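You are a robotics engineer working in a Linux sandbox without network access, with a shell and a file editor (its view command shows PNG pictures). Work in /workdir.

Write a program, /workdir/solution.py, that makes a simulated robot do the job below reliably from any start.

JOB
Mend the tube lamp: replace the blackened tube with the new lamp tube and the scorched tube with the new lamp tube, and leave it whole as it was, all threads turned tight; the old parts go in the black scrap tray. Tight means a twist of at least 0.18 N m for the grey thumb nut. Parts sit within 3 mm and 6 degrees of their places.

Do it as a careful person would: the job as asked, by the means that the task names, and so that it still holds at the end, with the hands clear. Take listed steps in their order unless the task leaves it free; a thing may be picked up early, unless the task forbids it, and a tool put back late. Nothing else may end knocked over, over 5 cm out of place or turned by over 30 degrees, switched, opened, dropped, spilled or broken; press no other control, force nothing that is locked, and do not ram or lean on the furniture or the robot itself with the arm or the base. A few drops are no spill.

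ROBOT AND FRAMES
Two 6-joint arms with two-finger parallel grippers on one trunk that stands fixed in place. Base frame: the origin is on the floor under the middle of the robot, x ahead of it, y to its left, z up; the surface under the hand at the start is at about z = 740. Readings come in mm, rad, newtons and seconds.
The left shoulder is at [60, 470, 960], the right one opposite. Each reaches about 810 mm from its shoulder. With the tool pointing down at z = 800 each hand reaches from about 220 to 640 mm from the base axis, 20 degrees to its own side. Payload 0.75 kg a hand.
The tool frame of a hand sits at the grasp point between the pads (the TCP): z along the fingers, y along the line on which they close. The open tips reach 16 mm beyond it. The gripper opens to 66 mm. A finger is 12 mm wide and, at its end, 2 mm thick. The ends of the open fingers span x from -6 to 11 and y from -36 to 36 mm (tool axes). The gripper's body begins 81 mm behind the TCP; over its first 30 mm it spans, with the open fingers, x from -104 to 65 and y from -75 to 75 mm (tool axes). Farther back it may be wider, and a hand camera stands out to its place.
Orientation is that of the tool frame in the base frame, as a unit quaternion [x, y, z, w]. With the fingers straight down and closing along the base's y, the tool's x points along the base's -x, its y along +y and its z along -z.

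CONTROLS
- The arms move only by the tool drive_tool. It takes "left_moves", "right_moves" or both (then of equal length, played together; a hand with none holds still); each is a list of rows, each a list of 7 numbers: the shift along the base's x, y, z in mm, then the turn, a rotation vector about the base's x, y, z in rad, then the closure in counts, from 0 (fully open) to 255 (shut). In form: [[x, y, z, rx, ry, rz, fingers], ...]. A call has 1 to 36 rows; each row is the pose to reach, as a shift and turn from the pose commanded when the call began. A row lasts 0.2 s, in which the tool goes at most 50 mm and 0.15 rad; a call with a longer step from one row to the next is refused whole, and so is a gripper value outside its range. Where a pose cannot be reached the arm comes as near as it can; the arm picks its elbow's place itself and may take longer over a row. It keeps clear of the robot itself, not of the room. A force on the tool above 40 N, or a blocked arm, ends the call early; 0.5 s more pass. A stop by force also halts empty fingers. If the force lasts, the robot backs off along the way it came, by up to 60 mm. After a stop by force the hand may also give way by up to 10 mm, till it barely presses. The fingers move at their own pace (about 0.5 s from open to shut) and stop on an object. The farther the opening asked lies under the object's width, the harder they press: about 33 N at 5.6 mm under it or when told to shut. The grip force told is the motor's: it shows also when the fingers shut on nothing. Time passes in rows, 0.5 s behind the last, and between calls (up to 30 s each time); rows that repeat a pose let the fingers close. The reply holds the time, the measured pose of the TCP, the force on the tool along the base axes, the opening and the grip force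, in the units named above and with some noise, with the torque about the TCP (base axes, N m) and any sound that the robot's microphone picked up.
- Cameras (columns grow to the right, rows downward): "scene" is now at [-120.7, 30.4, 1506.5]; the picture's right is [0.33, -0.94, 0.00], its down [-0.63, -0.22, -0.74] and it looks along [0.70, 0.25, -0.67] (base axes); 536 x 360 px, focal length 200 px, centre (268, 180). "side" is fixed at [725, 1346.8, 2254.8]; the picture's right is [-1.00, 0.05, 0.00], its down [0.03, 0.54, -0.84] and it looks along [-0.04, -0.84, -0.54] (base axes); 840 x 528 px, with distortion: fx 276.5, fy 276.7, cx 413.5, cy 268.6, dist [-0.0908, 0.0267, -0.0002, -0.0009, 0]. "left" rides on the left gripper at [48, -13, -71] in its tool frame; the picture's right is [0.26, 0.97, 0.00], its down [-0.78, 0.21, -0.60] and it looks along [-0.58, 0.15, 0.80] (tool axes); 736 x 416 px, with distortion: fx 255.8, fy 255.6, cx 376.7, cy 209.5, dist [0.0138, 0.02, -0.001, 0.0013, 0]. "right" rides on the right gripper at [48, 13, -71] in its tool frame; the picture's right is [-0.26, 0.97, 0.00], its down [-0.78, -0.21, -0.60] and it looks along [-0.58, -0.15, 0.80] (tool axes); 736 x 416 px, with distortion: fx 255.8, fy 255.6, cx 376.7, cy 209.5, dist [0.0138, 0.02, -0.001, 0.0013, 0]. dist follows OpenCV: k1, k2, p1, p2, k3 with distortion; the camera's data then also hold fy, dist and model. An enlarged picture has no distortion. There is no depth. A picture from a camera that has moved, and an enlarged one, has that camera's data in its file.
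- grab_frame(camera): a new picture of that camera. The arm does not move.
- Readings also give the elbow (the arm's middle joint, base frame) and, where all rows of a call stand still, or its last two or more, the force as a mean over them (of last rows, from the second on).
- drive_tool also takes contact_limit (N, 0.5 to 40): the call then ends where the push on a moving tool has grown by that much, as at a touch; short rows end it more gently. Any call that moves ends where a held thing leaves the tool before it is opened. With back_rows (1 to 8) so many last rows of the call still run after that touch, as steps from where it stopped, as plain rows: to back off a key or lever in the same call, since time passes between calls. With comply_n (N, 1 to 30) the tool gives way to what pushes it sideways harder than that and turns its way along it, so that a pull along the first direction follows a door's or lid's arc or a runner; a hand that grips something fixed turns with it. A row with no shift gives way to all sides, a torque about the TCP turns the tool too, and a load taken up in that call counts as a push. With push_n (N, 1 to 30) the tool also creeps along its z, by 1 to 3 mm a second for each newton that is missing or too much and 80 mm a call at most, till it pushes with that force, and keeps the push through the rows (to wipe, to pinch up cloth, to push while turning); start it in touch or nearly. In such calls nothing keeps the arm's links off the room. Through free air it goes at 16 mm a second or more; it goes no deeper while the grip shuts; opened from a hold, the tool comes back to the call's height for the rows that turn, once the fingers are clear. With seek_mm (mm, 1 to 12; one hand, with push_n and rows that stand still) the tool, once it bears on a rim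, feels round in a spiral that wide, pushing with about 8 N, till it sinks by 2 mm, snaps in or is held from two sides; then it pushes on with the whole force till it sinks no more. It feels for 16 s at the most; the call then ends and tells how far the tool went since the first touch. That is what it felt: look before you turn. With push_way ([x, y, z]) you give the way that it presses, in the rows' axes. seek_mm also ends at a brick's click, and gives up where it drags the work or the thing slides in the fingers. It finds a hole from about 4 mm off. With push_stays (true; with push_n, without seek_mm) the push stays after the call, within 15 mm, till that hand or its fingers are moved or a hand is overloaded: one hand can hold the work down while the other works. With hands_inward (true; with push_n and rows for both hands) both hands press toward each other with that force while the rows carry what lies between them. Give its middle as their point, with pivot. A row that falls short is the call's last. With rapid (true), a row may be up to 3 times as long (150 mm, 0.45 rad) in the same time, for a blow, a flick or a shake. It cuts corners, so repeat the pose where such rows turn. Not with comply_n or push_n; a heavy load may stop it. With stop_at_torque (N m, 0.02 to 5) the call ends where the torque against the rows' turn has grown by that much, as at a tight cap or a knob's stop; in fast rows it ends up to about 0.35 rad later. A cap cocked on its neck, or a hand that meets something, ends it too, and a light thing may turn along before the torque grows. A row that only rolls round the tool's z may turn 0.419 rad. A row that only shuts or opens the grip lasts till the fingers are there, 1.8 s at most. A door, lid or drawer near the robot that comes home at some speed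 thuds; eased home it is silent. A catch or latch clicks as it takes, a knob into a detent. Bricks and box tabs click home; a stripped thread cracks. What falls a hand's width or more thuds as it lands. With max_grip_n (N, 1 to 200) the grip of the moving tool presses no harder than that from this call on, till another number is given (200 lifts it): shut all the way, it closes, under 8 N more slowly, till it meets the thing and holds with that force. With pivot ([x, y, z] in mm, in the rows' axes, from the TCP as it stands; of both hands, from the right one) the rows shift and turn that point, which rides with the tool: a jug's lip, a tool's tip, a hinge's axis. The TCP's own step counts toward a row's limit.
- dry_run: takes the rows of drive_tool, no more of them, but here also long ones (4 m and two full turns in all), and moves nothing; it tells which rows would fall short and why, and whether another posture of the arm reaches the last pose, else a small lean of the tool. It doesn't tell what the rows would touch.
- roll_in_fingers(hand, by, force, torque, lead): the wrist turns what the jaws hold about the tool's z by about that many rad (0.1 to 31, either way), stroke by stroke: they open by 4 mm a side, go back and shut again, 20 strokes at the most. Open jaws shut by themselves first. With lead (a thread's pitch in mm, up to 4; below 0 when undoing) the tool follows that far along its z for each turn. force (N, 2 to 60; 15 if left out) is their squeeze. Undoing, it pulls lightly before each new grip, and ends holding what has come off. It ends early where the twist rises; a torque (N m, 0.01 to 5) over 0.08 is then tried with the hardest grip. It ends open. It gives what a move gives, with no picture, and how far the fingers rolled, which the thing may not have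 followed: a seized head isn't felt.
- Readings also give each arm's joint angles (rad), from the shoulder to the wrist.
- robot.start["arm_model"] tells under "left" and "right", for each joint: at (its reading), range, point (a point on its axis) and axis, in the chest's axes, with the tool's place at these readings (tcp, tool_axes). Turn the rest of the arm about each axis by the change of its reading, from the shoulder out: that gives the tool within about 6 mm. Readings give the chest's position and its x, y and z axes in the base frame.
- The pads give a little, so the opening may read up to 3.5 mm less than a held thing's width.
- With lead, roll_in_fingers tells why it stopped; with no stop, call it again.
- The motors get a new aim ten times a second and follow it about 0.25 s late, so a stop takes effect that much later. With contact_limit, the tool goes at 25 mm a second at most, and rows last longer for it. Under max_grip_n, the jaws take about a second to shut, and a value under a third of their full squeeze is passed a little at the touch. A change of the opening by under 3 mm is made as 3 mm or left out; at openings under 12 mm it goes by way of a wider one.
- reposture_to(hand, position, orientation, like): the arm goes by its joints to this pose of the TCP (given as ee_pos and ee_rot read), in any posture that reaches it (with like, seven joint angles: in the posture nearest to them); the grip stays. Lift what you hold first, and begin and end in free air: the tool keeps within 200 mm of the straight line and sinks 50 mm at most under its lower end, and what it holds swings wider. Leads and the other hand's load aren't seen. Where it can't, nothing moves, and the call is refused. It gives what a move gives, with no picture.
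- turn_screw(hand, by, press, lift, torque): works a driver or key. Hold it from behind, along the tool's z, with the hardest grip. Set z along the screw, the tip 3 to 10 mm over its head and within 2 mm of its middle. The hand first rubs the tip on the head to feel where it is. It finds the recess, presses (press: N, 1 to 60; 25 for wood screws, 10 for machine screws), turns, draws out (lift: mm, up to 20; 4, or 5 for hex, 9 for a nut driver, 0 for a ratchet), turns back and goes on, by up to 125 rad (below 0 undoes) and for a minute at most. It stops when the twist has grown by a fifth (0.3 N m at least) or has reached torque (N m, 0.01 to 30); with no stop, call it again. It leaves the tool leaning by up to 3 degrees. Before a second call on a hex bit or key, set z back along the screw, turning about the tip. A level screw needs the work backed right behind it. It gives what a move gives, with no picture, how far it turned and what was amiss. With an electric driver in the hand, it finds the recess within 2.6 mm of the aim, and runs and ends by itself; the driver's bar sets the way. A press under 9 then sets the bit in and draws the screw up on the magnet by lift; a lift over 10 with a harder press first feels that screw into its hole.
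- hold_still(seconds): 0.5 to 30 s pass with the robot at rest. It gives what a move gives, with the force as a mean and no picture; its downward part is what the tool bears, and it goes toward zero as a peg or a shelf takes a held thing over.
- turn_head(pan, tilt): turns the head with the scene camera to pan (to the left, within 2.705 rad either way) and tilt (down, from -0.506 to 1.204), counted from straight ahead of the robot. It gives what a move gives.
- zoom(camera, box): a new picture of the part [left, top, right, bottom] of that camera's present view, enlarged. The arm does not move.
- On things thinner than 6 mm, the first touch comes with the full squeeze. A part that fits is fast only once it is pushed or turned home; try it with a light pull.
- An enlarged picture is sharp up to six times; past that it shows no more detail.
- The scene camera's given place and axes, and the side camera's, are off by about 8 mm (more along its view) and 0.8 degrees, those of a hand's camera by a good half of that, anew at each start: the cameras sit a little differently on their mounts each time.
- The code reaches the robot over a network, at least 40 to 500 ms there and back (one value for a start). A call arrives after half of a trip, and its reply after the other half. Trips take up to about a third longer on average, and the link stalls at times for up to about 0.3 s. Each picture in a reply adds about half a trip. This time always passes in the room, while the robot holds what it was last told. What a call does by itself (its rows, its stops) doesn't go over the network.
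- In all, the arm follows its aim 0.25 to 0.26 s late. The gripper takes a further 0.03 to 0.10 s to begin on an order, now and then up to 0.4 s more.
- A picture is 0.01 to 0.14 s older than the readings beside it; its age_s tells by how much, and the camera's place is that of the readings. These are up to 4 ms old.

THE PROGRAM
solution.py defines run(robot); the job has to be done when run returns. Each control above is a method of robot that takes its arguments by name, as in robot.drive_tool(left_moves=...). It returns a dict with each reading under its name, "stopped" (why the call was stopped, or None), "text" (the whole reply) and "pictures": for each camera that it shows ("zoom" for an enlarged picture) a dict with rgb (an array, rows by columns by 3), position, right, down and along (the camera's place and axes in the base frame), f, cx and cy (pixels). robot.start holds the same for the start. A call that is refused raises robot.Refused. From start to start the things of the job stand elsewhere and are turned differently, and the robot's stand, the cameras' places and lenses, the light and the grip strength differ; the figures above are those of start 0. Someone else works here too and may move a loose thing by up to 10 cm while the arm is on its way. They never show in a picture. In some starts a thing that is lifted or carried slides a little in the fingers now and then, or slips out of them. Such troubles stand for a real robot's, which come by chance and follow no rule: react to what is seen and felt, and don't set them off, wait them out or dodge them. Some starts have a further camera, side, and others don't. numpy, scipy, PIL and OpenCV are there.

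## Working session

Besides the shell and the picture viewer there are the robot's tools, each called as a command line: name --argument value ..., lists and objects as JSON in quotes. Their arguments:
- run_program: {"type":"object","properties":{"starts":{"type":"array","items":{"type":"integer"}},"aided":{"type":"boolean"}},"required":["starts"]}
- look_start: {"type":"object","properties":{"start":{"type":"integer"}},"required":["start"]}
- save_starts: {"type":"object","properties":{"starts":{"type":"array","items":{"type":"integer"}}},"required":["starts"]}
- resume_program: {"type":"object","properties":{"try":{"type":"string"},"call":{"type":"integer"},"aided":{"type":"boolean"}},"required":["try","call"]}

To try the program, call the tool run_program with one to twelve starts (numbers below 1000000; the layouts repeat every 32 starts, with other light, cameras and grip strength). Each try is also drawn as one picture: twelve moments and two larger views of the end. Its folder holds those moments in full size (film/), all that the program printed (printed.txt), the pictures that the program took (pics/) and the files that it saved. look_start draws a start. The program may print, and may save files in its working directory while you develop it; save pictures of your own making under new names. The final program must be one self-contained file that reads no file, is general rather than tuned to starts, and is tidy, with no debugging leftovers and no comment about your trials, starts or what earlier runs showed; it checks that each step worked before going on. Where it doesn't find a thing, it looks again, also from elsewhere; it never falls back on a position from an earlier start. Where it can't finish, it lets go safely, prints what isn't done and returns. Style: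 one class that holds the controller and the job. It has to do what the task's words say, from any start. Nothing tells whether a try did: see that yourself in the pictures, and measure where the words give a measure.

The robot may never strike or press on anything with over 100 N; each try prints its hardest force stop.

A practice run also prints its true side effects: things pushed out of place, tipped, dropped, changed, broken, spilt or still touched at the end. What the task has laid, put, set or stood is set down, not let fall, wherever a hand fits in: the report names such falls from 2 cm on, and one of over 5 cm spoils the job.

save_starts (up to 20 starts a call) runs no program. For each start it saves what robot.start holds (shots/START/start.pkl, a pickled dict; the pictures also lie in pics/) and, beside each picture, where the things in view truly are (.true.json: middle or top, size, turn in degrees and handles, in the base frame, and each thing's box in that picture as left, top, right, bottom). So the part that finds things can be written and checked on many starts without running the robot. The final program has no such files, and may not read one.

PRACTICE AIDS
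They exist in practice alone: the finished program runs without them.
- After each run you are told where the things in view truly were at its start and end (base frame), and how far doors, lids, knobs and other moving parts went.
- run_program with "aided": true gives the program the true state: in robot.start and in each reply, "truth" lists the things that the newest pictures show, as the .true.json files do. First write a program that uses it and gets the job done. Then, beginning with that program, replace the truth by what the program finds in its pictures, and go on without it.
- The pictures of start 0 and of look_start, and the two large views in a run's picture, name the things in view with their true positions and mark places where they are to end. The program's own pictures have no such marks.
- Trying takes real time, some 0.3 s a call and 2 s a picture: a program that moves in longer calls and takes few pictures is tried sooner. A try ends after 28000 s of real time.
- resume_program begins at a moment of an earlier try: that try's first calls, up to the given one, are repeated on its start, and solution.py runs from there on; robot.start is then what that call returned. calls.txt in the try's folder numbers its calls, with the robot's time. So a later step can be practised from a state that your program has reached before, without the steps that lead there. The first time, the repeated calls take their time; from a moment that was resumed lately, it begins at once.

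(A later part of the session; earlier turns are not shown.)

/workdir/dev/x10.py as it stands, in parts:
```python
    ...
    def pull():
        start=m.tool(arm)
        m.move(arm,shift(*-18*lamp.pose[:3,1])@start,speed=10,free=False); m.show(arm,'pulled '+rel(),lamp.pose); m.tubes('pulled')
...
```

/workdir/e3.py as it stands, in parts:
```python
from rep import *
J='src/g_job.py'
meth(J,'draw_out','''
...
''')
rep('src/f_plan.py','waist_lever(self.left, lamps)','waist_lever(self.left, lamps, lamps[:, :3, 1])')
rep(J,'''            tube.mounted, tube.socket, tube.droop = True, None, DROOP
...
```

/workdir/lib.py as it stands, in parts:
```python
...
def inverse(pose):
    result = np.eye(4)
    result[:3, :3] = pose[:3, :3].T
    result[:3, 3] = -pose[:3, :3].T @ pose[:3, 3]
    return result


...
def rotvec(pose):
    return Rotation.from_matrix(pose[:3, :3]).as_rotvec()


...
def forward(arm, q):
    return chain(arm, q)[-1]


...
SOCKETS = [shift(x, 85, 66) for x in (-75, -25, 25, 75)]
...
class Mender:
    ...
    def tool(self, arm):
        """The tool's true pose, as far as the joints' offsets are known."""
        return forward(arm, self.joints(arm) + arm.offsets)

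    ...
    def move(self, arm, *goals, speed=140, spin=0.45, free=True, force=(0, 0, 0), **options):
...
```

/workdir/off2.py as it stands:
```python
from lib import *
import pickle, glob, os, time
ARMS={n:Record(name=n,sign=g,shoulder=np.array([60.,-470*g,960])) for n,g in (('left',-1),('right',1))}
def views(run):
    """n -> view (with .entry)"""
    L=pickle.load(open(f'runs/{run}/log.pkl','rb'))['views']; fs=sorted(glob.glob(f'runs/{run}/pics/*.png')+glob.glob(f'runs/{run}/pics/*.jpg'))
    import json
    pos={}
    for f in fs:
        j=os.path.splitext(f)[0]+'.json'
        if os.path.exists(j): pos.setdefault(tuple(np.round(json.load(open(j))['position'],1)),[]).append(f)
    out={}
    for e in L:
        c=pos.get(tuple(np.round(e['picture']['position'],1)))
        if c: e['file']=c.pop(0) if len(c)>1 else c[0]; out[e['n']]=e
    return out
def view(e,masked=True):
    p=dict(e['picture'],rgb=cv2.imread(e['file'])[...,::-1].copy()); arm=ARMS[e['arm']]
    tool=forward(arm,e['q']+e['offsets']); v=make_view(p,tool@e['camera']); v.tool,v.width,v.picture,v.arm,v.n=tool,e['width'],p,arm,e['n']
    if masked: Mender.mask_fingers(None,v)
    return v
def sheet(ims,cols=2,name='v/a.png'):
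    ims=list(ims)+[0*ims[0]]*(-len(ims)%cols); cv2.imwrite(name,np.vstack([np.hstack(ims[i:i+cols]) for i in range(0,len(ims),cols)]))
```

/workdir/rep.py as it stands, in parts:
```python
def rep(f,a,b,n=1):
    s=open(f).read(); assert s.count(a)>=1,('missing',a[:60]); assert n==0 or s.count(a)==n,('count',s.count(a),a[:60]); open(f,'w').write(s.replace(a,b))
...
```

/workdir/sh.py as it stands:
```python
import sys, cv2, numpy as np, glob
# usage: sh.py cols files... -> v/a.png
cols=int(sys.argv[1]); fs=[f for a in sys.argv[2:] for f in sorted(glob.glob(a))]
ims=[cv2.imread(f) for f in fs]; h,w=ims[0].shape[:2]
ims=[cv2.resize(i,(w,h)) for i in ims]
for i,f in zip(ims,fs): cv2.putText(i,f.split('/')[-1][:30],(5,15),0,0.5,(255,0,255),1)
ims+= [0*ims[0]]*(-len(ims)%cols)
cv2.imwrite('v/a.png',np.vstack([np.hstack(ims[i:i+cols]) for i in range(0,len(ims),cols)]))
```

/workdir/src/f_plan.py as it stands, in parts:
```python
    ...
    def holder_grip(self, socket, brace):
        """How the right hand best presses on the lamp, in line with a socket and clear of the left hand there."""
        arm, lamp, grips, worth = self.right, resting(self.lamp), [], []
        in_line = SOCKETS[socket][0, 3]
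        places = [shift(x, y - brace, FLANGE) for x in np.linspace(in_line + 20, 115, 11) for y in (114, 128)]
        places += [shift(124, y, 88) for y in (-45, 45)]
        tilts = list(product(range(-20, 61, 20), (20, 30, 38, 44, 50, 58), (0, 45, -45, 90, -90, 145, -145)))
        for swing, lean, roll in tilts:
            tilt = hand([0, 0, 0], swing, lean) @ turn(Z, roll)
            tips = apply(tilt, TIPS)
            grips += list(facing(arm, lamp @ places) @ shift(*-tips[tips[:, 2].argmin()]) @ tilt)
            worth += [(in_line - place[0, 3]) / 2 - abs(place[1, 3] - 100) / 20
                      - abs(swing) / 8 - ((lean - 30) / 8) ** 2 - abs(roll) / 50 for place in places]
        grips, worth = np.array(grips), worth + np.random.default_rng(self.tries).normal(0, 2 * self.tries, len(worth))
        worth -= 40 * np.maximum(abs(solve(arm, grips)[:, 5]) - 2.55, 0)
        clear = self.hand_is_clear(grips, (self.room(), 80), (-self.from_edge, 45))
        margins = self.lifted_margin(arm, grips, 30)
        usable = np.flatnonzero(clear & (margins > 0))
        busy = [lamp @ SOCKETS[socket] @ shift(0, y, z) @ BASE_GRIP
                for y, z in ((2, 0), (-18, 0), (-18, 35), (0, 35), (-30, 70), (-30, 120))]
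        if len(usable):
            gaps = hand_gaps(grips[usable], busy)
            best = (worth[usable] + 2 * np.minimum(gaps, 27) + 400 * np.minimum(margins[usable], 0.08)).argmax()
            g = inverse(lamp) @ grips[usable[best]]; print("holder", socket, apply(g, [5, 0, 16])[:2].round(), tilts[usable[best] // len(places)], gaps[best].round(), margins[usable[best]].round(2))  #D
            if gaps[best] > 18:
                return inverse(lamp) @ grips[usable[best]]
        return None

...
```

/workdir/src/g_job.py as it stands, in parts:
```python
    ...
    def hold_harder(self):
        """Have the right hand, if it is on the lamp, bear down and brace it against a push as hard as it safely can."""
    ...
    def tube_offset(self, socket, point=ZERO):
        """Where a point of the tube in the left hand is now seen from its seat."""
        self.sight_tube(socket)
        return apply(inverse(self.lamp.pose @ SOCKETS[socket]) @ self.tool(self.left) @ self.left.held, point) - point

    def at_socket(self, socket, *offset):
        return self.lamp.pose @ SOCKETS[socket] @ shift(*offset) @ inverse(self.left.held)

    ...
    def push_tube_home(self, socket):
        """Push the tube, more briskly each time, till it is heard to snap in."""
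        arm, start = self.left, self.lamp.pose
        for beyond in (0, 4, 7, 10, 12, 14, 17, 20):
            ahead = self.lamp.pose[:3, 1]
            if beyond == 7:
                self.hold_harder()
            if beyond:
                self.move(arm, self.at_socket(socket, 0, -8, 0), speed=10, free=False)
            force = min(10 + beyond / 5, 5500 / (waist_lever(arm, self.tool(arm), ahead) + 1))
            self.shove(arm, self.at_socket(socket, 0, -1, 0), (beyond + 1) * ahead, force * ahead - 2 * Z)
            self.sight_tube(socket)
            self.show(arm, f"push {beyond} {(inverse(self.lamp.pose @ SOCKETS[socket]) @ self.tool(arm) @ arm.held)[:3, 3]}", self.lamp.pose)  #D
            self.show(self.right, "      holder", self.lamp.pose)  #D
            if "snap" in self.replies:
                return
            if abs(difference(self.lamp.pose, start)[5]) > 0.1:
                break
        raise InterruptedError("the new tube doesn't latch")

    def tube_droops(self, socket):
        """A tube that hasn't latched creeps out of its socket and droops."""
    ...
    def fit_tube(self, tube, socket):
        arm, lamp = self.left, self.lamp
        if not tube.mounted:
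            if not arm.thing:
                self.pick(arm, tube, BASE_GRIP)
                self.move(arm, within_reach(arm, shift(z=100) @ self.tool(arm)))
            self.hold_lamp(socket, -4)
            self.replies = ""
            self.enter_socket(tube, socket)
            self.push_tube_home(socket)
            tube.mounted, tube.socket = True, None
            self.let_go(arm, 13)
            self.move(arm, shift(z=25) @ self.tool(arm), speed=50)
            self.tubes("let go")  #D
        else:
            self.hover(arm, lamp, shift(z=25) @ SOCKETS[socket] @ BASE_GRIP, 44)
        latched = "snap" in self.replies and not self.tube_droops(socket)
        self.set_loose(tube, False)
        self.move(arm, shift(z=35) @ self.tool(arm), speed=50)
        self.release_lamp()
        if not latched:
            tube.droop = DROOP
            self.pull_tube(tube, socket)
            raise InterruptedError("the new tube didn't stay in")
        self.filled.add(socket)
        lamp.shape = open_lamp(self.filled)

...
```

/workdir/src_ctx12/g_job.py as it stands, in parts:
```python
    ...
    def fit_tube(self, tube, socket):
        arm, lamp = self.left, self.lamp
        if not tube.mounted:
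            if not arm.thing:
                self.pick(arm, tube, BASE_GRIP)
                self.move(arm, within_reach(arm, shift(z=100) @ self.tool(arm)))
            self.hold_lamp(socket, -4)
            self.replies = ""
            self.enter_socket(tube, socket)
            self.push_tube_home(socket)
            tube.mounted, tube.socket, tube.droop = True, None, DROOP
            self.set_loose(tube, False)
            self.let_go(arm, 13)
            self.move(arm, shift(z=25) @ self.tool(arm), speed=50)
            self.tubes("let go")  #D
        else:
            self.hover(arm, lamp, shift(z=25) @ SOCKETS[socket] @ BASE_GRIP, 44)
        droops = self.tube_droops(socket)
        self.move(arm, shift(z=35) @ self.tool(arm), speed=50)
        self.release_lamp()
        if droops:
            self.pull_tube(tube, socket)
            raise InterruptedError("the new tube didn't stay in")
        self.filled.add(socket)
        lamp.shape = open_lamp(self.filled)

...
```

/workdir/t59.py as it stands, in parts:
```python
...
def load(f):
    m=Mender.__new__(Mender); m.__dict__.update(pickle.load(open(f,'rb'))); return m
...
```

```bash
cd /workdir; grep -vE "^  \[|entering|down |loose " runs/046_start220/out.txt | cut -c1-170
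```

```text
shades [ 61.   53.7  46.9 244.  229.7 219.8 111.   71.   47.9 241.3 226.3 216.3]
holder 0 [ 28. 118.] (20, 38, 90) 27.0 0.19
[284] r holding t=607 p=[-1.8 -0.2 -0. ] F=[-5.7 -2.3 27.4] Tz=0.11 w=0.0 f=21.3
      gap 27.0
      gap 27.0
      gap 29.0
      gap 29.0
      gap 29.0
[294] l closed in t=624 p=[ 0.4 -2.1 -1.1] F=[ 0.5 -0.7  4.1] Tz=-0.03 w=43.7 f=0.1
[295] l grasped blackened tube t=625 p=[ -0.2 -14.8  11.1] F=[-1.8  2.7  1.6] Tz=-0.17 w=31.0 f=31.4
      gap 30.0
    <296> heard: pop
[298] l pulled [ -1.7 -20.9  -4. ] t=628 p=[-76.7  50.6  72.5] F=[ 3.3 -4.1 -5. ] Tz=-0.09 w=31.0 f=30.6
   TRUTH pulled ([387.0, 121.0, 800.0], -90.0) [([-352.0, 71.0, -38.0], -93.0, 90), ([-25.0, -11.0, 6.0], -90.0, 90), ([-294.0, 67.0, -38.0], -93.0, 90), ([75.0, -12.0, 6
      gap 33.0
      gap 32.0
      gap 26.0
[313] r at glass t=667 p=[ 0.6  0.4 -0.4] F=[-6.4 -5.2 -2.3] Tz=0.18 w=55.8 f=0.0
   in the tray [-24.2 -75.2  14.  -24.7  77.8  16.7]
[340] l closed in t=726 p=[-0.1 -0.8  0.8] F=[2.2 0.9 3.1] Tz=0.02 w=43.9 f=0.0
[341] l grasped new tube t=728 p=[  0.7 -14.   10.3] F=[ 0.8 -0.9  2.8] Tz=0.0 w=31.0 f=30.9
holder 0 [ 28. 112.] (20, 38, 90) 27.0 0.21
[356] r holding t=758 p=[-1.4  0.6  0.2] F=[ 7.4  1.4 29.8] Tz=0.18 w=0.0 f=23.2
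      gap 26.0
      gap 25.0
      gap 27.0
      gap 30.0
      gap 29.0
      gap 29.0
      gap 30.0
[378] l push 0 [-0.2 -1.  -0.1] t=787 p=[-75.2  70.4  76.5] F=[-13.5   1.6   4.2] Tz=0.1 w=31.0 f=31.0
[378] r       holder t=787 p=[ 38.7 113.3 120.6] F=[-1.4 -7.6 27.9] Tz=-0.06 w=0.0 f=22.7
      gap 30.0
    <380> heard: snap
[382] l push 4 [-0.1 -0.2  0.4] t=792 p=[-75.1  71.2  77. ] F=[-16.    2.8   5.4] Tz=-0.17 w=31.0 f=30.7
[382] r       holder t=792 p=[ 38.8 113.3 120.5] F=[ 1.1 -3.7 22.3] Tz=-0.03 w=0.0 f=23.0
      gap 25.0
   TRUTH let go ([388.0, 121.0, 799.0], -90.0) [([-76.0, -11.0, 7.0], -90.0, 90), ([-26.0, -12.0, 7.0], -90.0, 90), ([-294.0, 66.0, -37.0], -93.0, 90), ([74.0, -12.0, 7.0
   seated? [ 0.1 -0.   0.1] [-1.1 -0.1 -0.2] 36
      gap 24.0
      gap 22.0
CHECKPOINT black 390 809.0
holder 2 [ 86. 107.] (60, 50, -45) 27.0 0.15
[400] r holding t=834 p=[ 9.8 16.8  0.2] F=[-1.6 -1.  21.5] Tz=0.09 w=0.0 f=23.5
Trying again: the right hand slid off the lamp
holder 2 [ 86. 107.] (60, 50, -45) 27.0 0.15
[419] r holding t=878 p=[-0.8  2.2  0.3] F=[-8.4 -3.2 22.3] Tz=0.08 w=0.0 f=22.6
      gap 28.0
      gap 32.0
      gap 28.0
[426] l closed in t=889 p=[-0.1  0.4  0.5] F=[ 1.1 -0.6  2.7] Tz=0.1 w=43.9 f=0.0
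[427] l grasped scorched tube t=891 p=[ -0.1 -14.   10.5] F=[ 1.  -1.4  6.2] Tz=0.29 w=31.0 f=30.6
      gap 28.0
    <428> heard: pop
[430] l pulled [ -2.3 -21.6  -4.4] t=893 p=[22.9 49.7 72. ] F=[ 5.  -7.7 -5. ] Tz=0.08 w=31.0 f=31.1
   TRUTH pulled ([388.0, 122.0, 799.0], -90.0) [([-75.0, -11.0, 7.0], -90.0, 90), ([-25.0, -12.0, 7.0], -90.0, 90), ([-293.0, 66.0, -37.0], -93.0, 90), ([75.0, -12.0, 7.0
      gap 29.0
      gap 29.0
      gap 27.0
      gap 19.0
[447] r at glass t=939 p=[1.  0.9 0.7] F=[-6.2 -4.9 -1.6] Tz=0.06 w=56.3 f=0.0
   in the tray [ 24.5 -72.2  13.4  24.4  80.8  15.2]
[473] l closed in t=996 p=[0.4 0.3 0.1] F=[-4.4  0.5  3.7] Tz=0.06 w=43.9 f=0.1
[474] l grasped new tube t=998 p=[  1.8 -14.   10.6] F=[-3.1  0.4  4.2] Tz=-0.05 w=31.0 f=31.1
holder 2 [ 86. 115.] (60, 50, -45) 29.0 0.12
[488] r holding t=1029 p=[-1.4 -0.8  1. ] F=[11.1  2.6 27.3] Tz=0.09 w=0.0 f=24.5
      gap 23.0
      gap 31.0
      gap 32.0
      gap 31.0
      gap 30.0
      gap 29.0
      gap 28.0
[509] l push 0 [-0.2 -1.3  0.2] t=1058 p=[24.9 69.6 76.7] F=[-14.5   2.5   5.5] Tz=0.06 w=31.0 f=31.3
[509] r       holder t=1058 p=[ 97.1 114.7 123.2] F=[ 9.3  1.8 26.2] Tz=-0.02 w=0.0 f=23.9
      gap 29.0
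    <511> heard: snap
[513] l push 4 [-0.  -0.5  0.5] t=1063 p=[25.1 70.6 77. ] F=[-17.3   3.1   6. ] Tz=-0.18 w=31.0 f=31.4
[513] r       holder t=1063 p=[ 96.7 114.6 123.2] F=[ 9.1  2.5 26.7] Tz=-0.07 w=0.0 f=24.3
      gap 27.0
   TRUTH let go ([388.0, 122.0, 799.0], -90.0) [([-75.0, -11.0, 7.0], -90.0, 90), ([-25.0, -12.0, 7.0], -90.0, 90), ([25.0, -12.0, 7.0], -90.0, 90), ([75.0, -12.0, 7.0], 
   seated? [ 0.2 -0.1 -0.1] [-0.9 -0.  -0.1] 38
      gap 21.0
      gap 15.0
CHECKPOINT scorc 521 1081.6
CHECKPOINT change_tubes 524 1091.8
[537] r closed in t=1122 p=[ 0.4 -0.7 -1.1] F=[-14.5  -4.9   2.3] Tz=-0.1 w=25.9 f=0.1
[538] r grasped reflector t=1123 p=[  2.8   0.4 109.2] F=[-6.4 -2.   3.8] Tz=0.08 w=8.3 f=31.2
[549] r lead [-1.   2.1 17.7] t=1143 p=[  0.1   0.7 130.3] F=[ 5.6  9.3 -4.2] Tz=0.01 w=7.2 f=30.7
[550] r way [1.2 0.3 3.4] [ 2.6 -1.8 -0.2] short -1.6 t=1145 p=[  2.2  -0.9 116. ] F=[-1.5 -2.9  2.3] Tz=0.01 w=7.2 f=30.9
[551] r way [-2.2 -0.6  4.7] [ 2.5 -2.2 -0.2] short -0.3 t=1147 p=[ -1.4  -1.8 117.3] F=[ -5.3 -12.5  -0.4] Tz=-0.05 w=7.2 f=30.4
[552] r way [-2.6 -0.5  3.2] [2.7 0.5 0.1] short 2.2 t=1149 p=[ -0.7  -1.8 115.7] F=[ 8.8 14.6 -0.8] Tz=0.1 w=7.2 f=30.6
[553] r way [-1.8 -0.9  2.8] [ 3.   0.5 -0.1] short 1.8 t=1150 p=[  0.1  -2.3 115.3] F=[ 9.3  9.  -2.3] Tz=-0.03 w=7.2 f=31.1
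[554] r way [-0.5 -0.8 -0.7] [0.1 0.3 0.1] short 2.3 t=1152 p=[  1.3  -1.  111.9] F=[ -5.7 -11.3   1.2] Tz=-0.09 w=7.2 f=30.7
   sits [-0.1 -0.5 -0.1] [ 0.2  1.  -0.2] [1.  0.3 0.1] [0.2 0.1 0.2] 0.88 97 0.93
   TRUTH sits ([388.0, 122.0, 799.0], -90.0) [([1.0, -34.0, 20.0], -90.0, 0)]
CHECKPOINT reflector 559 1166.3
[570] r closed in t=1195 p=[ 0.1 -0.8  0.3] F=[-0.1 -0.3 -3.3] Tz=-0.03 w=39.2 f=0.1
[571] r grasped hood t=1196 p=[  3.    0.7 136.8] F=[ 0.3  0.8 -0.1] Tz=-0.02 w=17.5 f=30.8
[579] r lead [ 0.1 -0.2 36.6] t=1213 p=[  2.8  -0.1 173.2] F=[ 5.4  8.6 -2.5] Tz=-0.02 w=17.5 f=30.8
[580] r way [-2.9 -0.4 26.4] [ 0.2  0.8 -0. ] short 2.4 t=1216 p=[  0.6  -0.4 162.9] F=[2.5 5.5 5.7] Tz=0.04 w=17.5 f=30.7
[581] r way [-5.9 -0.8 20.1] [ 0.8  1.6 -0. ] short 6.0 t=1218 p=[ -1.7  -1.3 156.5] F=[ 7.9 12.8  9.6] Tz=0.0 w=17.5 f=31.2
[589] r lead [ 1.  -2.2 35.1] t=1230 p=[ -0.1  -1.4 170.5] F=[ 5.3  6.9 -5.5] Tz=0.06 w=17.5 f=31.2
[590] r way [ 2.  -2.2 21.1] [-0.2 -0.4  0.2] short -3.0 t=1232 p=[  0.9  -1.2 156.5] F=[-5.1 -7.7  1.7] Tz=0.22 w=17.5 f=30.8
[591] r way [ 1.  -2.  20.7] [-0.3  0.   0.2] short 6.7 t=1234 p=[  0.2  -0.9 156.1] F=[-5.4 -9.6 11.2] Tz=0.2 w=17.5 f=31.2
[598] r lead [ 0.4  0.3 37.5] t=1245 p=[  0.1   0.9 173.3] F=[0.6 0.8 2.2] Tz=0.07 w=17.5 f=30.6
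[599] r way [-2.2  0.4 31.8] [ 0.2  0.9 -0. ] short 7.8 t=1247 p=[ -1.7   0.8 167.6] F=[-1.9 -5.1  6.8] Tz=0.16 w=17.5 f=30.8
[603] r lead [-0.3 -0.9 35.5] t=1252 p=[  1.7  -0.9 172. ] F=[ 8.2 13.6 -3. ] Tz=0.08 w=17.5 f=30.8
[604] r way [-0.7 -0.7 29.1] [-0.2  0.8 -0.3] short 5.1 t=1255 p=[  1.9  -0.5 165.5] F=[ 0.8 -1.2  6.8] Tz=0.15 w=17.5 f=30.6
[608] r lead [ 0.5 -1.  36.8] t=1260 p=[  3.7  -0.9 173.2] F=[ 0.1  2.3 -5.7] Tz=-0.07 w=17.5 f=31.0
[609] r way [-1.8  1.8 30.8] [ 0.3  1.  -0.2] short 6.7 t=1262 p=[  2.1   1.7 167.2] F=[-1.4 -2.9  6.7] Tz=0.05 w=17.5 f=30.6
[616] r lead [ 0.8 -1.4 34.2] t=1272 p=[  4.4  -0.8 170.6] F=[ -6.9 -10.1  -2.4] Tz=-0.03 w=17.5 f=30.9
[617] r way [-2.9 -0.3 30.7] [ 0.1  0.8 -0.1] short 6.6 t=1274 p=[  1.5  -0.2 167. ] F=[2.6 2.2 8.7] Tz=0.13 w=17.5 f=30.8
Trying again: the hood doesn't go down
[644] r closed in t=1338 p=[ 0.2 -0.2  0.9] F=[-3.6 -3.1  0.7] Tz=-0.07 w=36.5 f=0.1
[645] r grasped hood t=1340 p=[  2.9   0.1 136.3] F=[-0.3  0.8  1.4] Tz=0.08 w=17.5 f=30.7
[655] r lead [ 0.2 -0.7 38. ] t=1359 p=[  2.9  -0.5 178.7] F=[ 4.   7.3 -3.1] Tz=-0.07 w=17.5 f=30.9
[656] r way [ 0.1 -0.  20. ] [ 0.  0. -0.] short -4.0 t=1361 p=[  2.7   0.  160.8] F=[2.4 5.1 1. ] Tz=0.06 w=17.5 f=31.2
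[657] r way [-0.4  0.1 12.4] [0.2 0.4 0. ] short -1.6 t=1363 p=[  2.5  -0.  153.2] F=[3.4 5.1 1.1] Tz=0.09 w=17.5 f=30.9
[658] r way [-1.4  0.5 -0.1] [ 0.2  0.4 -0. ] short 2.9 t=1366 p=[  1.7   0.4 140.7] F=[1.2 0.9 5.7] Tz=0.1 w=17.5 f=30.8
   sits [-1.1  0.  -0.4] [ 0.2 -0.3 -0.5] [2.  1.4 0.8] [0.7 0.1 0.2] 1.00 38 0.89
   TRUTH sits ([382.0, 122.0, 799.0], -90.0) [([1.0, -34.0, 52.0], -90.0, 0)]
CHECKPOINT hood 663 1380.0
[674] l closed in t=1395 p=[-0.4 -0.6 -0.8] F=[ 7.3  1.6 -4.9] Tz=-0.01 w=43.9 f=0.0
[675] l grasped nut t=1396 p=[-0.1 -0.1 19.7] F=[4.8 1.  0.3] Tz=-0.03 w=24.8 f=23.8
[688] l over stud [-0.2  0.4 14.8] for [-0.1 -0.1] t=1417 p=[ -0.4  -0.1 -14.8] F=[ 0.1 -0.4  1.6] Tz=0.04 w=24.8 f=24.0
[689] l on stud [0.5 0.5 5.4] t=1419 p=[-0.2 -0.7 -5.4] F=[-0.4  1.4  7.7] Tz=-0.04 w=24.8 f=24.0
[691] l started t=1424 p=[-0.1 -0.8 -4.3] F=[ 0.7 -1.   3. ] Tz=0.07 w=24.8 f=24.0
[693] l pulled: gap 0.4 rise 3.3 share 0.92 33 1.0 t=1425 p=[-1.6 -2.4 27.6] F=[  2.6  -4.4 -14.5] Tz=-0.04 w=24.8 f=23.7
[695] l pulled: gap 0.4 rise 7.5 share 0.87 34 1.0 t=1428 p=[-3.  -2.6 31.8] F=[  3.8  -5.1 -15.9] Tz=-0.03 w=24.8 f=23.6
[708] l closed in t=1452 p=[-0.7  0.2  0.7] F=[-4.5  4.   0.2] Tz=-0.01 w=44.8 f=0.1
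[714] l done up 4.57 twist 0.05 t=1464 p=[-2.4  0.6 23.6] F=[ 4.2 -3.9  0.4] Tz=-0.02 w=25.4 f=10.6
[721] l done up 3.64 twist 0.07 t=1478 p=[-3.5  0.2 22. ] F=[ 0.1 -0.6 -0.8] Tz=0.01 w=25.4 f=11.2
[728] l done up 2.72 twist 0.05 t=1492 p=[-2.3  0.2 20.9] F=[ 5.1 -5.8 -2.7] Tz=0.01 w=25.0 f=11.0
[735] l done up 1.79 twist 0.04 t=1507 p=[-4.3 -1.  19.2] F=[-1.3 -0.6  0.6] Tz=0.06 w=24.8 f=10.6
[742] l done up 0.86 twist 0.04 t=1521 p=[-1.5  0.9 20. ] F=[ 2.2 -3.7 -0.5] Tz=-0.01 w=24.7 f=11.4
    <749> stopped in row 3 (left hand): the held thing left the tool; the commanded pose is now the measured one
[762] l closed in t=1559 p=[0.2 0.2 0.9] F=[ 0.6 -0.5  3.4] Tz=0.04 w=43.9 f=0.1
[765] l tighten 8.0 twist 0.18 idle 0.06 t=1565 p=[ 1.   0.5 18.1] F=[-1.8  1.5  0.7] Tz=0.23 w=24.7 f=30.6
[766] l tighten 6.0 twist 0.23 idle 0.06 t=1567 p=[ 0.9  0.4 18.1] F=[-2.7  2.9  1.7] Tz=0.26 w=24.7 f=30.8
[767] l tighten 4.0 twist 0.21 idle 0.06 t=1568 p=[ 0.9  0.4 18.3] F=[ 3.6 -2.2 -4. ] Tz=0.22 w=24.5 f=30.8
[768] l tighten 2.0 twist 0.21 idle 0.06 t=1569 p=[ 0.4 -0.  18.2] F=[ 1.5  0.  -8.5] Tz=0.25 w=24.5 f=31.2
[769] l tighten 0.0 twist 0.27 idle 0.06 t=1571 p=[ 0.2  0.1 18.2] F=[-0.1 -0.7 -6.4] Tz=0.28 w=24.1 f=31.4
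[770] l tighten -2.0 twist 0.31 idle 0.06 t=1572 p=[ 0.2  0.1 18.5] F=[-0.7  0.6 -9.8] Tz=0.35 w=24.1 f=30.6
[771] l tighten -4.0 twist 0.26 idle 0.06 t=1573 p=[ 0.9  1.5 18.8] F=[ 2.2 -0.2 -5.8] Tz=0.34 w=24.1 f=31.1
[772] l tighten -6.0 twist 0.32 idle 0.06 t=1574 p=[ 1.   2.  18.7] F=[ 1.7 -0.8 -5.5] Tz=0.33 w=24.1 f=31.2
[773] l tighten -8.0 twist 0.29 idle 0.06 t=1576 p=[ 1.1  2.1 18.8] F=[ 1.1 -0.1 -6.7] Tz=0.38 w=24.1 f=31.3
[774] l tighten -10.0 twist 0.40 idle 0.06 t=1577 p=[ 1.1  2.2 18.7] F=[ 3.  -2.4 -6.1] Tz=0.45 w=24.1 f=30.7
[775] l tighten -12.0 twist 0.43 idle 0.06 t=1578 p=[ 1.1  2.2 18.7] F=[ 2.7 -0.6 -6.8] Tz=0.52 w=24.1 f=30.8
[776] l tighten -14.0 twist 0.43 idle 0.06 t=1580 p=[ 1.1  2.2 18.7] F=[ 4.3 -3.4 -5.6] Tz=0.48 w=24.1 f=30.8
[790] l closed in t=1603 p=[ 0.9 -0.4  1. ] F=[2.7 0.3 1.1] Tz=-0.04 w=44.3 f=0.0
[791] l grasped nut t=1604 p=[ 0.4 -0.  17.8] F=[0.1 0.8 3.6] Tz=-0.06 w=24.7 f=24.0
[805] l over stud [ 0.   0.2 13.4] for [-0.1 -0.1] t=1627 p=[ -0.2  -0.1 -13.4] F=[-5.2 10.1 -1.2] Tz=-0.03 w=24.7 f=24.4
[806] l on stud [0.2 0.6 4.5] t=1629 p=[-0.6 -0.4 -4.5] F=[ 1.5 -2.4  6.8] Tz=0.04 w=24.7 f=24.3
[808] l started t=1634 p=[-0.3 -0.4 -3.6] F=[ 3.4 -2.5 11.4] Tz=0.05 w=24.7 f=24.2
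[810] l pulled: gap 1.4 rise 2.7 share 0.89 49 0.7 t=1636 p=[-3.1  0.2 24.4] F=[  1.6  -2.7 -11.4] Tz=0.04 w=24.7 f=24.0
[812] l pulled: gap 1.4 rise 8.6 share 0.91 52 0.7 t=1638 p=[-4.2  2.2 30.3] F=[ -1.2   6.2 -13.6] Tz=0.0 w=24.7 f=24.3
[824] l closed in t=1660 p=[ 0.4 -0.7  0.1] F=[ 1.4 -1.5  3.4] Tz=0.01 w=44.5 f=0.0
[830] l done up 4.57 twist 0.04 t=1674 p=[-1.9  0.1 22.8] F=[  6.1 -11.8  -1.3] Tz=0.0 w=24.7 f=10.9
[836] l done up 3.64 twist 0.07 t=1687 p=[-2.8 -0.1 22. ] F=[ 4.1 -8.6  0.6] Tz=0.06 w=24.7 f=10.6
[842] l done up 2.72 twist 0.02 t=1700 p=[-2.4 -0.1 22.3] F=[ 3.8 -6.7  0.3] Tz=0.01 w=24.8 f=10.5
[849] l done up 1.79 twist 0.09 t=1714 p=[-2.5 -0.  20.1] F=[ 3.7 -5.3 -4.2] Tz=0.04 w=25.0 f=11.2
[856] l done up 0.86 twist 0.04 t=1729 p=[-2.3  0.2 18.9] F=[ 3.3 -5.1 -2.5] Tz=0.05 w=25.2 f=11.0
[863] l done up -0.07 twist 0.24 t=1743 p=[-2.7 -0.  19.5] F=[ 3.9 -6.7  0.2] Tz=0.25 w=25.0 f=10.3
[875] l closed in t=1765 p=[-0.6 -0.4 -0.8] F=[ 4.3 -7.  -3.1] Tz=0.03 w=44.8 f=0.0
[878] l tighten 8.0 twist 0.32 idle 0.02 t=1769 p=[ 2.3  1.7 23.4] F=[1.  0.7 9.4] Tz=0.34 w=24.7 f=31.3
[879] l tighten 6.0 twist 0.31 idle 0.02 t=1770 p=[ 2.3  1.6 23.4] F=[-3.6  6.5  3.1] Tz=0.29 w=24.7 f=30.8
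[880] l tighten 4.0 twist 0.36 idle 0.02 t=1772 p=[ 2.3  1.5 23.4] F=[-1.2  1.7  2.7] Tz=0.39 w=24.7 f=31.3
CHECKPOINT close_up 884 1782.0
ALL DONE
```

```bash
cd /workdir && cat > t66.py <<'E'
from off2 import *
import re
for run in sorted(glob.glob('runs/04[246]_start*')):
    if not os.path.exists(run+'/log.pkl'): continue
    L={e['n']:e for e in pickle.load(open(run+'/log.pkl','rb'))['views']}; rows=[]
    for l in open(run+'/out.txt'):
        if l.startswith('holder'): socket=int(l.split()[1])
        g=re.match(r'\[(\d+)\] l push (\d+) .*F=\[([^\]]*)\]',l)
        if g:
            e=L[int(g[1])]; tool=forward(ARMS['left'],e['q']+e['offsets']); lamp=tool@e['camera']@e['items'][0][1]
            o=inverse(lamp@SOCKETS[socket])@tool@e['held']; F=lamp[:3,:3].T@np.array(g[3].split(),float)
            if g[2]=='0': rows.append([])
            rows[-1].append((int(g[2]),o[:3,3],np.degrees(rotvec(o)),F))
    for r in rows:
        k=min(len(r)-1,1)
        print(run[5:8],run[-3:],'n',len(r),r[0][1],r[0][2],r[0][3].round(),'|',r[k][1],r[k][2],r[k][3].round())
E
./py t66.py | sort -k4n | tail -24; grep -n "heard" runs/044_start220/out.txt | head; grep -n "heard" runs/044_start202/out.txt | head
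```

```text
042 191 n 2 [-0.1 -1.4  0.5] [-0.1 -0.1 -0. ] [ -2. -15.   4.] | [-0.  -0.9  0.7] [-0.3 -0.  -0.1] [ -4. -20.   5.]
042 193 n 2 [-0.2 -1.7  0.5] [-0.   0.1  0. ] [ -1. -16.   2.] | [ 0.  -0.8  0.8] [-0.3  0.1 -0.3] [ -2. -17.   8.]
042 211 n 2 [-0.2 -1.   0.3] [0.1 0.1 0.1] [  1. -10.   2.] | [-0.1 -0.2  0.5] [-0.5 -0.2 -0.1] [ -1. -19.   8.]
044 200 n 2 [ 0.1 -2.8  1.4] [-0.3  0.1  0.1] [ -4. -24.   8.] | [ 0.1 -1.9  1.3] [-0.1  0.1 -0.1] [ -1. -18.   7.]
044 200 n 2 [-0.2 -1.4  0.2] [-0.2 -0.1 -0.1] [ -2. -16.   2.] | [ 0.  -0.7  0.6] [-0.3  0.1 -0. ] [ -3. -18.   4.]
044 201 n 2 [ 0.  -1.7  0.4] [ 0.  -0.1  0. ] [ -3. -15.   3.] | [ 0.2 -0.9  0.7] [-0.  -0.1 -0. ] [ -0. -13.   4.]
044 203 n 2 [ 0.2 -2.   0.8] [-0.   0.  -0.2] [  2. -19.   3.] | [ 0.1 -1.   0.9] [-0.3  0.2 -0.1] [  1. -18.   8.]
044 210 n 2 [ 0.5 -2.7  0.1] [-0.1  0.1 -0.1] [ -4. -17.   6.] | [-0.2 -0.6  0.5] [-0.3  0.2  0.3] [ -5. -20.   7.]
044 210 n 2 [-0.2 -1.4  0.2] [-0.1  0.  -0.1] [ -2. -15.   5.] | [-0.1 -0.4  0.5] [-0.3  0.  -0.1] [ -3. -17.   7.]
044 214 n 2 [-0.1 -2.   0.5] [-0.1  0.1  0.1] [ -6. -20.   7.] | [ 0.2 -1.3  0.7] [-0.1  0.1 -0. ] [ -6. -21.  11.]
044 219 n 2 [-0.1 -0.8  0.1] [-0.   0.2 -0.2] [ -3. -17.   4.] | [ 0.  -0.3  0.5] [-0.2  0.1 -0.1] [ -1. -15.   4.]
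044 219 n 2 [-0.1 -1.5  0.2] [-0.1  0.   0.1] [ -7. -22.   5.] | [ 0.3 -1.4  0.6] [-0.1  0.1 -0.3] [  0. -11.   7.]
044 225 n 2 [-0.  -0.6 -0. ] [ 0.  -0.2 -0.4] [ -3. -14.   2.] | [ 0.2 -0.1  0.6] [-0.1  0.  -0.3] [  0. -12.   4.]
046 220 n 2 [-0.2 -1.  -0.1] [-0.1  0.2  0.1] [ -2. -13.   4.] | [-0.1 -0.2  0.4] [0.1 0.1 0. ] [ -3. -16.   5.]
046 220 n 2 [-0.2 -1.3  0.2] [-0.1 -0.1  0.1] [ -3. -15.   5.] | [-0.  -0.5  0.5] [-0.4 -0.1  0.2] [ -3. -17.   6.]
042 190 n 3 [-0.  -1.1  0.5] [-0.1 -0.   0.1] [ -3. -17.   5.] | [-0.1 -1.   0.5] [-0.3  0.  -0. ] [ -1. -17.   9.]
044 201 n 3 [-0.  -0.4 -0.2] [-0.2 -0.   0. ] [ -2. -12.   2.] | [-0.1 -0.6  0.1] [ 0.  -0.2  0.1] [ -0. -12.   1.]
044 203 n 3 [ 0.3 -2.1  0.5] [-0.2 -0.  -0.1] [  1. -19.   8.] | [ 0.3 -2.2  0.6] [ 0.  0. -0.] [ -1. -16.  10.]
044 214 n 3 [-0.2 -1.6  0.5] [-0.1  0.  -0. ] [ -1. -17.   5.] | [-0.  -1.9  0.7] [-0.1  0.   0.1] [ -2. -18.   9.]
044 243 n 3 [-0.1 -1.5  0.4] [-0.2  0.3 -0. ] [ -2. -21.   4.] | [ 0.  -1.4  0.3] [-0.3 -0.   0. ] [ -4. -21.   7.]
042 181 n 4 [-0.3 -0.8 -0.1] [ 0.3  0.3 -0.1] [ -4. -16.   5.] | [-0.2 -0.5 -0.1] [-0.3  0.2 -0.1] [ -1. -16.   7.]
044 225 n 4 [-0.1 -1.7  0.3] [-0.  -0.2  0.1] [ -4. -17.   4.] | [ 0.  -1.5  0.3] [-0.4  0.  -0.2] [ -5. -19.   5.]
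044 202 n 9 [-0.2 -1.4  0.1] [-0.1  0.1  0.1] [ -3. -16.   9.] | [-0.2 -1.3  0.1] [-0.3 -0.3  0.2] [  1. -12.   5.]
044 220 n 9 [-0.  -0.2  0.4] [0.3 0.  0.2] [ -3. -16.   4.] | [ 0.  -0.3  0.6] [-0.3 -0.1 -0.2] [ -5. -15.   3.]
110:    <293> heard: pop
111:    <290> heard: pop
158:    <375> heard: snap
179:    <407> heard: pop
339:    <598> heard: pop
340:    <599> left hand out of reach, approached as far as the arm can: row 2 (row 2: joint 2 at its end (1 is at the shoulder); short by 3.0 mm and 0.0 rad) heard: snap
```

```bash
cd /workdir && cat > t67.py <<'E'
from off2 import *
import re
for run in sorted(glob.glob('runs/04[0246]_start*')):
    if not os.path.exists(run+'/log.pkl'): continue
    P=pickle.load(open(run+'/log.pkl','rb')); L={e['n']:e for e in P['views']}; M={m['n']:m for m in P['moves']}; rows=[]
    for l in open(run+'/out.txt'):
        if l.startswith('holder'): socket=int(l.split()[1])
        g=re.match(r'\[(\d+)\] l push (\d+) .*F=\[([^\]]*)\]',l)
        if g:
            n=int(g[1]); e=L[n]; tool=forward(ARMS['left'],e['q']+e['offsets']); lamp=tool@e['camera']@e['items'][0][1]
            if g[2]=='0': rows.append('')
            elif n-3 in M:
                m=M[n-3]; o=inverse(last@SOCKETS[socket])@forward(ARMS['left'],m['q']+e['offsets'])@e['held']; F=last[:3,:3].T@m['F']
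                rows[-1]+=f' {o[1,3]:.1f}/{F[1]:.0f}N'
            last=lamp
    print(run[5:8],run[-3:],' |'.join(rows))
E
./py t67.py; sed -n 368,376p runs/044_start220/calls.txt | cut -c1-200
```

```text
040 160  -7.7/6N | -6.3/9N
040 165  -8.5/9N | -7.1/5N
040 167  -7.4/8N -7.4/9N | -7.8/10N
040 168  |
040 170  -8.2/8N |
040 172  | -6.3/9N
040 173  |
040 174  -7.8/8N -8.3/3N | -7.2/7N -7.3/7N
040 175  | -7.4/8N
040 176  -6.5/8N | -1.7/25N
040 177  -8.4/6N -6.9/7N -6.6/9N | -7.8/9N
040 179  -8.0/10N -8.1/11N
042 181  -7.4/6N -8.6/5N -8.1/6N
042 182 
042 183  -6.8/8N
042 185  -2.7/19N | -7.7/6N
042 186  -6.8/10N | -7.7/11N
042 187 
042 188 
042 190  -7.5/9N -6.8/9N | -8.2/10N
042 191  -7.4/9N |
042 193  -6.5/8N
042 199  |
042 211  -7.1/10N |
044 200  -7.0/9N | -7.7/9N
044 201  -7.2/7N -8.5/7N | -7.8/7N
044 202  | -7.2/9N -7.4/8N -6.6/6N -11.4/9N -7.0/8N -17.1/2N -7.0/-5N -1.8/11N
044 203  -7.0/10N | -7.2/9N -8.1/10N
044 210  -8.4/6N | -7.9/6N
044 213  |
044 214  -7.0/6N -7.2/8N | -6.2/9N
044 215  |
044 219  -7.9/8N | -7.1/11N
044 220  -0.2/19N -1.0/16N -1.1/17N -0.8/18N -1.8/19N -0.5/19N -1.4/18N 0.0/19N
044 225  -7.1/8N | -7.3/8N -6.9/8N -7.7/9N
044 243  | -7.8/11N -7.2/11N
046 220  -7.6/4N | -7.0/7N
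368 773.7 s grab_frame
369 774.5 s grab_frame
370 776.6 s drive_tool
371 776.7 s grab_frame
372 777.6 s grab_frame
373 779.2 s drive_tool
374 779.3 s grab_frame
375 780.2 s grab_frame
376 782.4 s drive_tool
```

```bash
cd /workdir && cat > e4.py <<'E'
from rep import *
J='src/g_job.py'
rep(J,'''till it is heard to snap in."""
        arm, start = self.left, self.lamp.pose
''','''till it is heard to snap in or withstands a light pull."""
        arm, start, fast = self.left, self.lamp.pose, False
''')
rep(J,'''            if beyond == 7:
                self.hold_harder()
            if beyond:
                self.move(arm, self.at_socket(socket, 0, -8, 0), speed=10, free=False)
''','''            if beyond == 4:
                self.hold_harder()
            if beyond:
                self.move(arm, self.at_socket(socket, 0, -8, 0), speed=10, free=False)
                fast = self.tube_offset(socket)[1] > -3.5
''')
rep(J,'''            if "snap" in self.replies:
''','''            if fast or "snap" in self.replies:
''')
rep(J,'''        latched = "snap" in self.replies and not self.tube_droops(socket)
''','''        droops = self.tube_droops(socket)
''')
rep(J,'if not latched:','if droops:')
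rep('src/f_plan.py','range(-20, 61, 20), (20, 30','range(-20, 41, 20), (20, 30')
E
python3 e4.py; awk '/CHECKPOINT change_tubes/{f=1} f' runs/044_start210/out.txt | grep -v "loose \|down " | sed -E 's/ Tz=.*//; s/ sup [0-9]+//' | cut -c1-150 | head -100
```

```text
CHECKPOINT change_tubes 496 1039.8
  [499] r fix lamp share 0.92 sc 213 cov 0.39 sp 0.2 moved [ 1.7 -0.4 -0.3] [ 0.1 -0.2  0. ]
  [502] r fix reflector share 0.99 sc 87 cov 0.61 sp 0.4 moved [ 0.6  0.  -1.4] [-5.3 -0.6  0.1]
  [504] r fix reflector share 0.95 sc 72 cov 0.51 sp 0.2 moved [-0.6 -0.1  0. ] [0.2 0.2 0. ]
  [506] r fix reflector share 0.92 sc 57 cov 0.45 sp 0.3 moved [-0.2  0.1 -0.1] [-0.   0.  -0.3]
[506] r closed in t=1063 p=[-0.3 -0.1 -0.6] F=[1.3 0.2 3.2]
[507] r grasped reflector t=1065 p=[  3.1   0.5 107. ] F=[3.  0.2 3. ]
  [509] r held reflector share 0.91 sc 44 cov 0.34 sp 0.3 moved [-2.   0.3  0. ] [0.  0.3 0. ]
  [511] r held reflector share 0.84 sc 38 cov 0.32 sp 0.3 moved [ 0.4  0.3 -0.1] [-0.1 -0.3  0. ]
[518] r lead [ 1.3  0.5 12.6] t=1086 p=[  5.4  -0.6 119.8] F=[ 7.4 14.9 -3.1]
[519] r way [ 1.9 -0.2  3.2] [ 2.5 -2.4 -0.1] short -1.8 t=1088 p=[  5.9  -1.3 110.3] F=[-0.3 -1.3  1.7]
[520] r way [0.7 0.7 3.1] [ 2.5 -2.5  0. ] short -1.9 t=1089 p=[  4.7  -0.4 110.2] F=[ -9.6 -19.2   1.5]
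[521] r way [0.6 1.3 2.7] [ 2.6 -0.2 -0.2] short 1.8 t=1091 p=[  5.2   0.2 109.7] F=[5.2 7.5 0.1]
[522] r way [ 0.5 -1.1  2.7] [ 2.5  0.3 -0.1] short 1.7 t=1092 p=[  5.3  -2.2 109.7] F=[ 7.8  4.1 -2.1]
[523] r way [ 0.7 -1.8 -0.9] [0.4 0.2 0.3] short 2.0 t=1094 p=[  5.4  -2.2 106.1] F=[ -6.1 -14.2   3.3]
   sits [ 2.3 -2.4  0. ] [ 1.8 -3.   1.8] [1.  0.3 0.1] [0.2 0.1 0.2] 0.90 92 0.86
   TRUTH sits ([397.0, 119.0, 799.0], -101.0) [([6.0, -35.0, 20.0], -101.0, 5)]
   sits [ 3.4 -1.8 -0.8] [ 2.3 -5.1  0.4] [0.8 0.3 0.2] [0.3 0.1 0.2] 0.96 118 0.94
   TRUTH sits ([397.0, 119.0, 799.0], -101.0) [([6.0, -35.0, 20.0], -101.0, 5)]
   sits [ 2.6 -1.7 -0.7] [ 2.3 -5.7  0.1] [0.6 0.3 0.2] [0.6 0.1 0.3] 0.97 140 0.90
   TRUTH sits ([397.0, 119.0, 799.0], -101.0) [([6.0, -35.0, 20.0], -101.0, 5)]
Trying again: the reflector doesn't sit in its place
  [542] r fix reflector share 0.95 sc 68 cov 0.55 sp 0.4 moved [ 5.9 -1.5  5.1] [-0.5 -3.6  1.1]
  [544] r fix reflector share 0.89 sc 59 cov 0.47 sp 0.3 moved [-3.5  1.1 -4.5] [ 2.2 -1.6 -1.4]
  [546] r fix reflector share 0.89 sc 55 cov 0.44 sp 0.3 moved [-2.   0.3 -0. ] [-0.3 -0.   0.1]
[547] r closed in t=1144 p=[ 0.6 -0.3  1.2] F=[2.3 3.7 0.7]
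[548] r grasped reflector t=1145 p=[  3.3  -0.2 104.9] F=[ -5.6 -10.9  -0.3]
  [550] r held reflector share 0.84 sc 39 cov 0.31 sp 0.3 moved [0.2 0.3 0.1] [ 0.   0.3 -0.2]
  [552] r held reflector share 0.83 sc 42 cov 0.31 sp 0.3 moved [ 0.3  0.3 -0. ] [ 0.   0.1 -0.3]
  [561] r fix lamp share 0.91 sc 216 cov 0.39 sp 0.2 moved [-0.9 -0.1  0.3] [ 0.  -0.  -0.2]
  [564] r fix reflector share 1.00 sc 89 cov 0.61 sp 0.3 moved [ 2.9  2.1 -4.6] [-6.  -0.6  0.3]
  [566] r fix reflector share 0.96 sc 74 cov 0.52 sp 0.2 moved [-0.6  0.1 -0. ] [ 0.3  0.2 -0.1]
  [568] r fix reflector share 0.86 sc 53 cov 0.42 sp 0.3 moved [-0.6  0.4 -0.1] [ 0.2 -0.1 -0.1]
[569] r closed in t=1194 p=[ 1.1 -0.1  0.6] F=[-0.3 -0.1  1.6]
[570] r grasped reflector t=1196 p=[  3.5   0.1 105.2] F=[-8.5 -0.2  3.5]
    <571> stopped in row 7 (right hand): the held thing left the tool; the commanded pose is now the measured one
Trying again: the reflector slipped out of the fingers
  [586] r fix lamp share 0.92 sc 209 cov 0.39 sp 0.2 moved [-0.1  0.1 -0. ] [0.  0.  0.1]
  [589] r fix reflector share 0.99 sc 100 cov 0.70 sp 0.4 moved [  0.7  14.3 -47.2] [-0.8 -0.2 -1. ]
  [591] r fix reflector share 0.98 sc 72 cov 0.55 sp 0.4 moved [ 0.2 -0.9 -0.1] [-0.1 -0.  -0.2]
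  [593] r fix reflector share 0.92 sc 77 cov 0.52 sp 0.2 moved [-0.4  0.3  0. ] [-0.2  0.2 -0. ]
  [595] r fix reflector share 0.92 sc 60 cov 0.46 sp 0.3 moved [-0.1  0.3 -0.1] [-0.3 -0.  -0.1]
[598] r closed in t=1246 p=[-0.4 -0.8 -0.6] F=[ 1.2 -0.5  2.5]
[599] r grasped reflector t=1247 p=[  3.1   0.6 106.3] F=[-13.8  -0.9   2.5]
  [601] r held reflector share 0.91 sc 45 cov 0.33 sp 0.3 moved [-0.5  0.1  0. ] [-0.   0.2  0.3]
    <602> stopped in row 19 (right hand): the held thing left the tool; the commanded pose is now the measured one
Trying again: the reflector slipped out of the fingers
  [617] r fix lamp share 0.91 sc 211 cov 0.39 sp 0.2 moved [0.2 0.  0.3] [ 0. -0.  0.]
  [620] r fix reflector share 0.70 sc 21 cov 0.30 sp 1.1 moved [   4.3   24.9 -119.6] [10.8  2.4 -9.4]
  [622] r fix reflector share 0.57 sc 16 cov 0.27 sp 0.5 moved [1.5 7.3 0.8] [-10.5  18.1   0.3]
  [624] r fix reflector share 0.59 sc 21 cov 0.37 sp 0.6 moved [ 3.1 -1.1 -8.9] [ 6.2 -9.1 -4.8]
Trying again: the reflector is not where it seemed to be
  [635] r fix lamp share 0.88 sc 202 cov 0.37 sp 0.2 moved [-0.   0.1 -0.1] [-0.1 -0.  -0. ]
  [638] r fix reflector share 0.58 sc 15 cov 0.27 sp 0.6 moved [-6.5  0.9  1.5] [-0.4  0.5 -2.5]
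  [640] r fix reflector share 0.47 sc 4 cov 0.19 sp 0.9 moved [6.2 5.6 6.3] [-2.4  5.6  0.9]
Trying again: the reflector has gone from its place
  [651] r fix lamp share 0.90 sc 216 cov 0.39 sp 0.2 moved [-1.2  0.5  0.1] [ 0.1 -0.1  1.1]
  [654] r fix reflector share 0.51 sc 15 cov 0.27 sp 0.7 moved [-4.9  9.6 -1.7] [0.4 5.6 2.2]
  [657] r find reflector share 0.85 sc 53 cov 0.73 sp 1.4 moved [168.4 189.6  63.1] [-1.2 -4.9 19.1]
  [660] r fix reflector share 0.45 sc 3 cov 0.27 sp 2.5 moved [-0.2  2.3  4.2] [-1.3 -9.3 -2.4]
  [663] r find reflector share 0.88 sc 45 cov 0.83 sp 1.6 moved [19.2 12.8 -0.8] [-5.1 -2.3 -1. ]
  [666] r fix reflector share 0.46 sc 3 cov 0.29 sp 1.2 moved [ 7.3 15.3 -4.6] [  5.  -19.4  -6.6]
  [669] r find reflector share 0.86 sc 42 cov 0.80 sp 1.6 moved [1.4 1.3 0.2] [0.2 0.3 0.1]
Trying again: the reflector is not where it seemed to be
Traceback (most recent call last):
  File "solution.py", line 2138, in mend
    step()
    ~~~~^^
  File "solution.py", line 2114, in close_up
    self.attempt(self.refit_plate, plate)
    ~~~~~~~~~~~~^^^^^^^^^^^^^^^^^^^^^^^^^
  File "solution.py", line 2089, in attempt
    raise RuntimeError("a step failed six times")
RuntimeError: a step failed six times
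Stopped because a step failed six times. Not done: close the lamp; put the lamp back in its place.
ALL DONE
```

```bash
cd /workdir && R=runs/044_start210; ./py sh.py 2 $R/d0620* $R/d0657* $R/d0660* $R/d0669*; grep -c "slipped out" runs/04[024]_start*/out.txt | sed 's/runs.//; s/.out.txt//' | tr '\n' ' '
```

```text
040_start160:0 040_start165:0 040_start167:0 040_start168:0 040_start170:0 040_start172:1 040_start173:0 040_start174:0 040_start175:0 040_start176:0 040_start177:0 040_start179:0 042_start181:0 042_start182:0 042_start183:0 042_start185:0 042_start186:0 042_start187:0 042_start188:0 042_start190:1 042_start191:0 042_start193:0 042_start199:0 042_start211:0 044_start200:0 044_start201:0 044_start202:0 044_start203:0 044_start210:2 044_start213:0 044_start214:0 044_start215:0 044_start219:0 044_start220:0 044_start225:0 044_start243:0 
```

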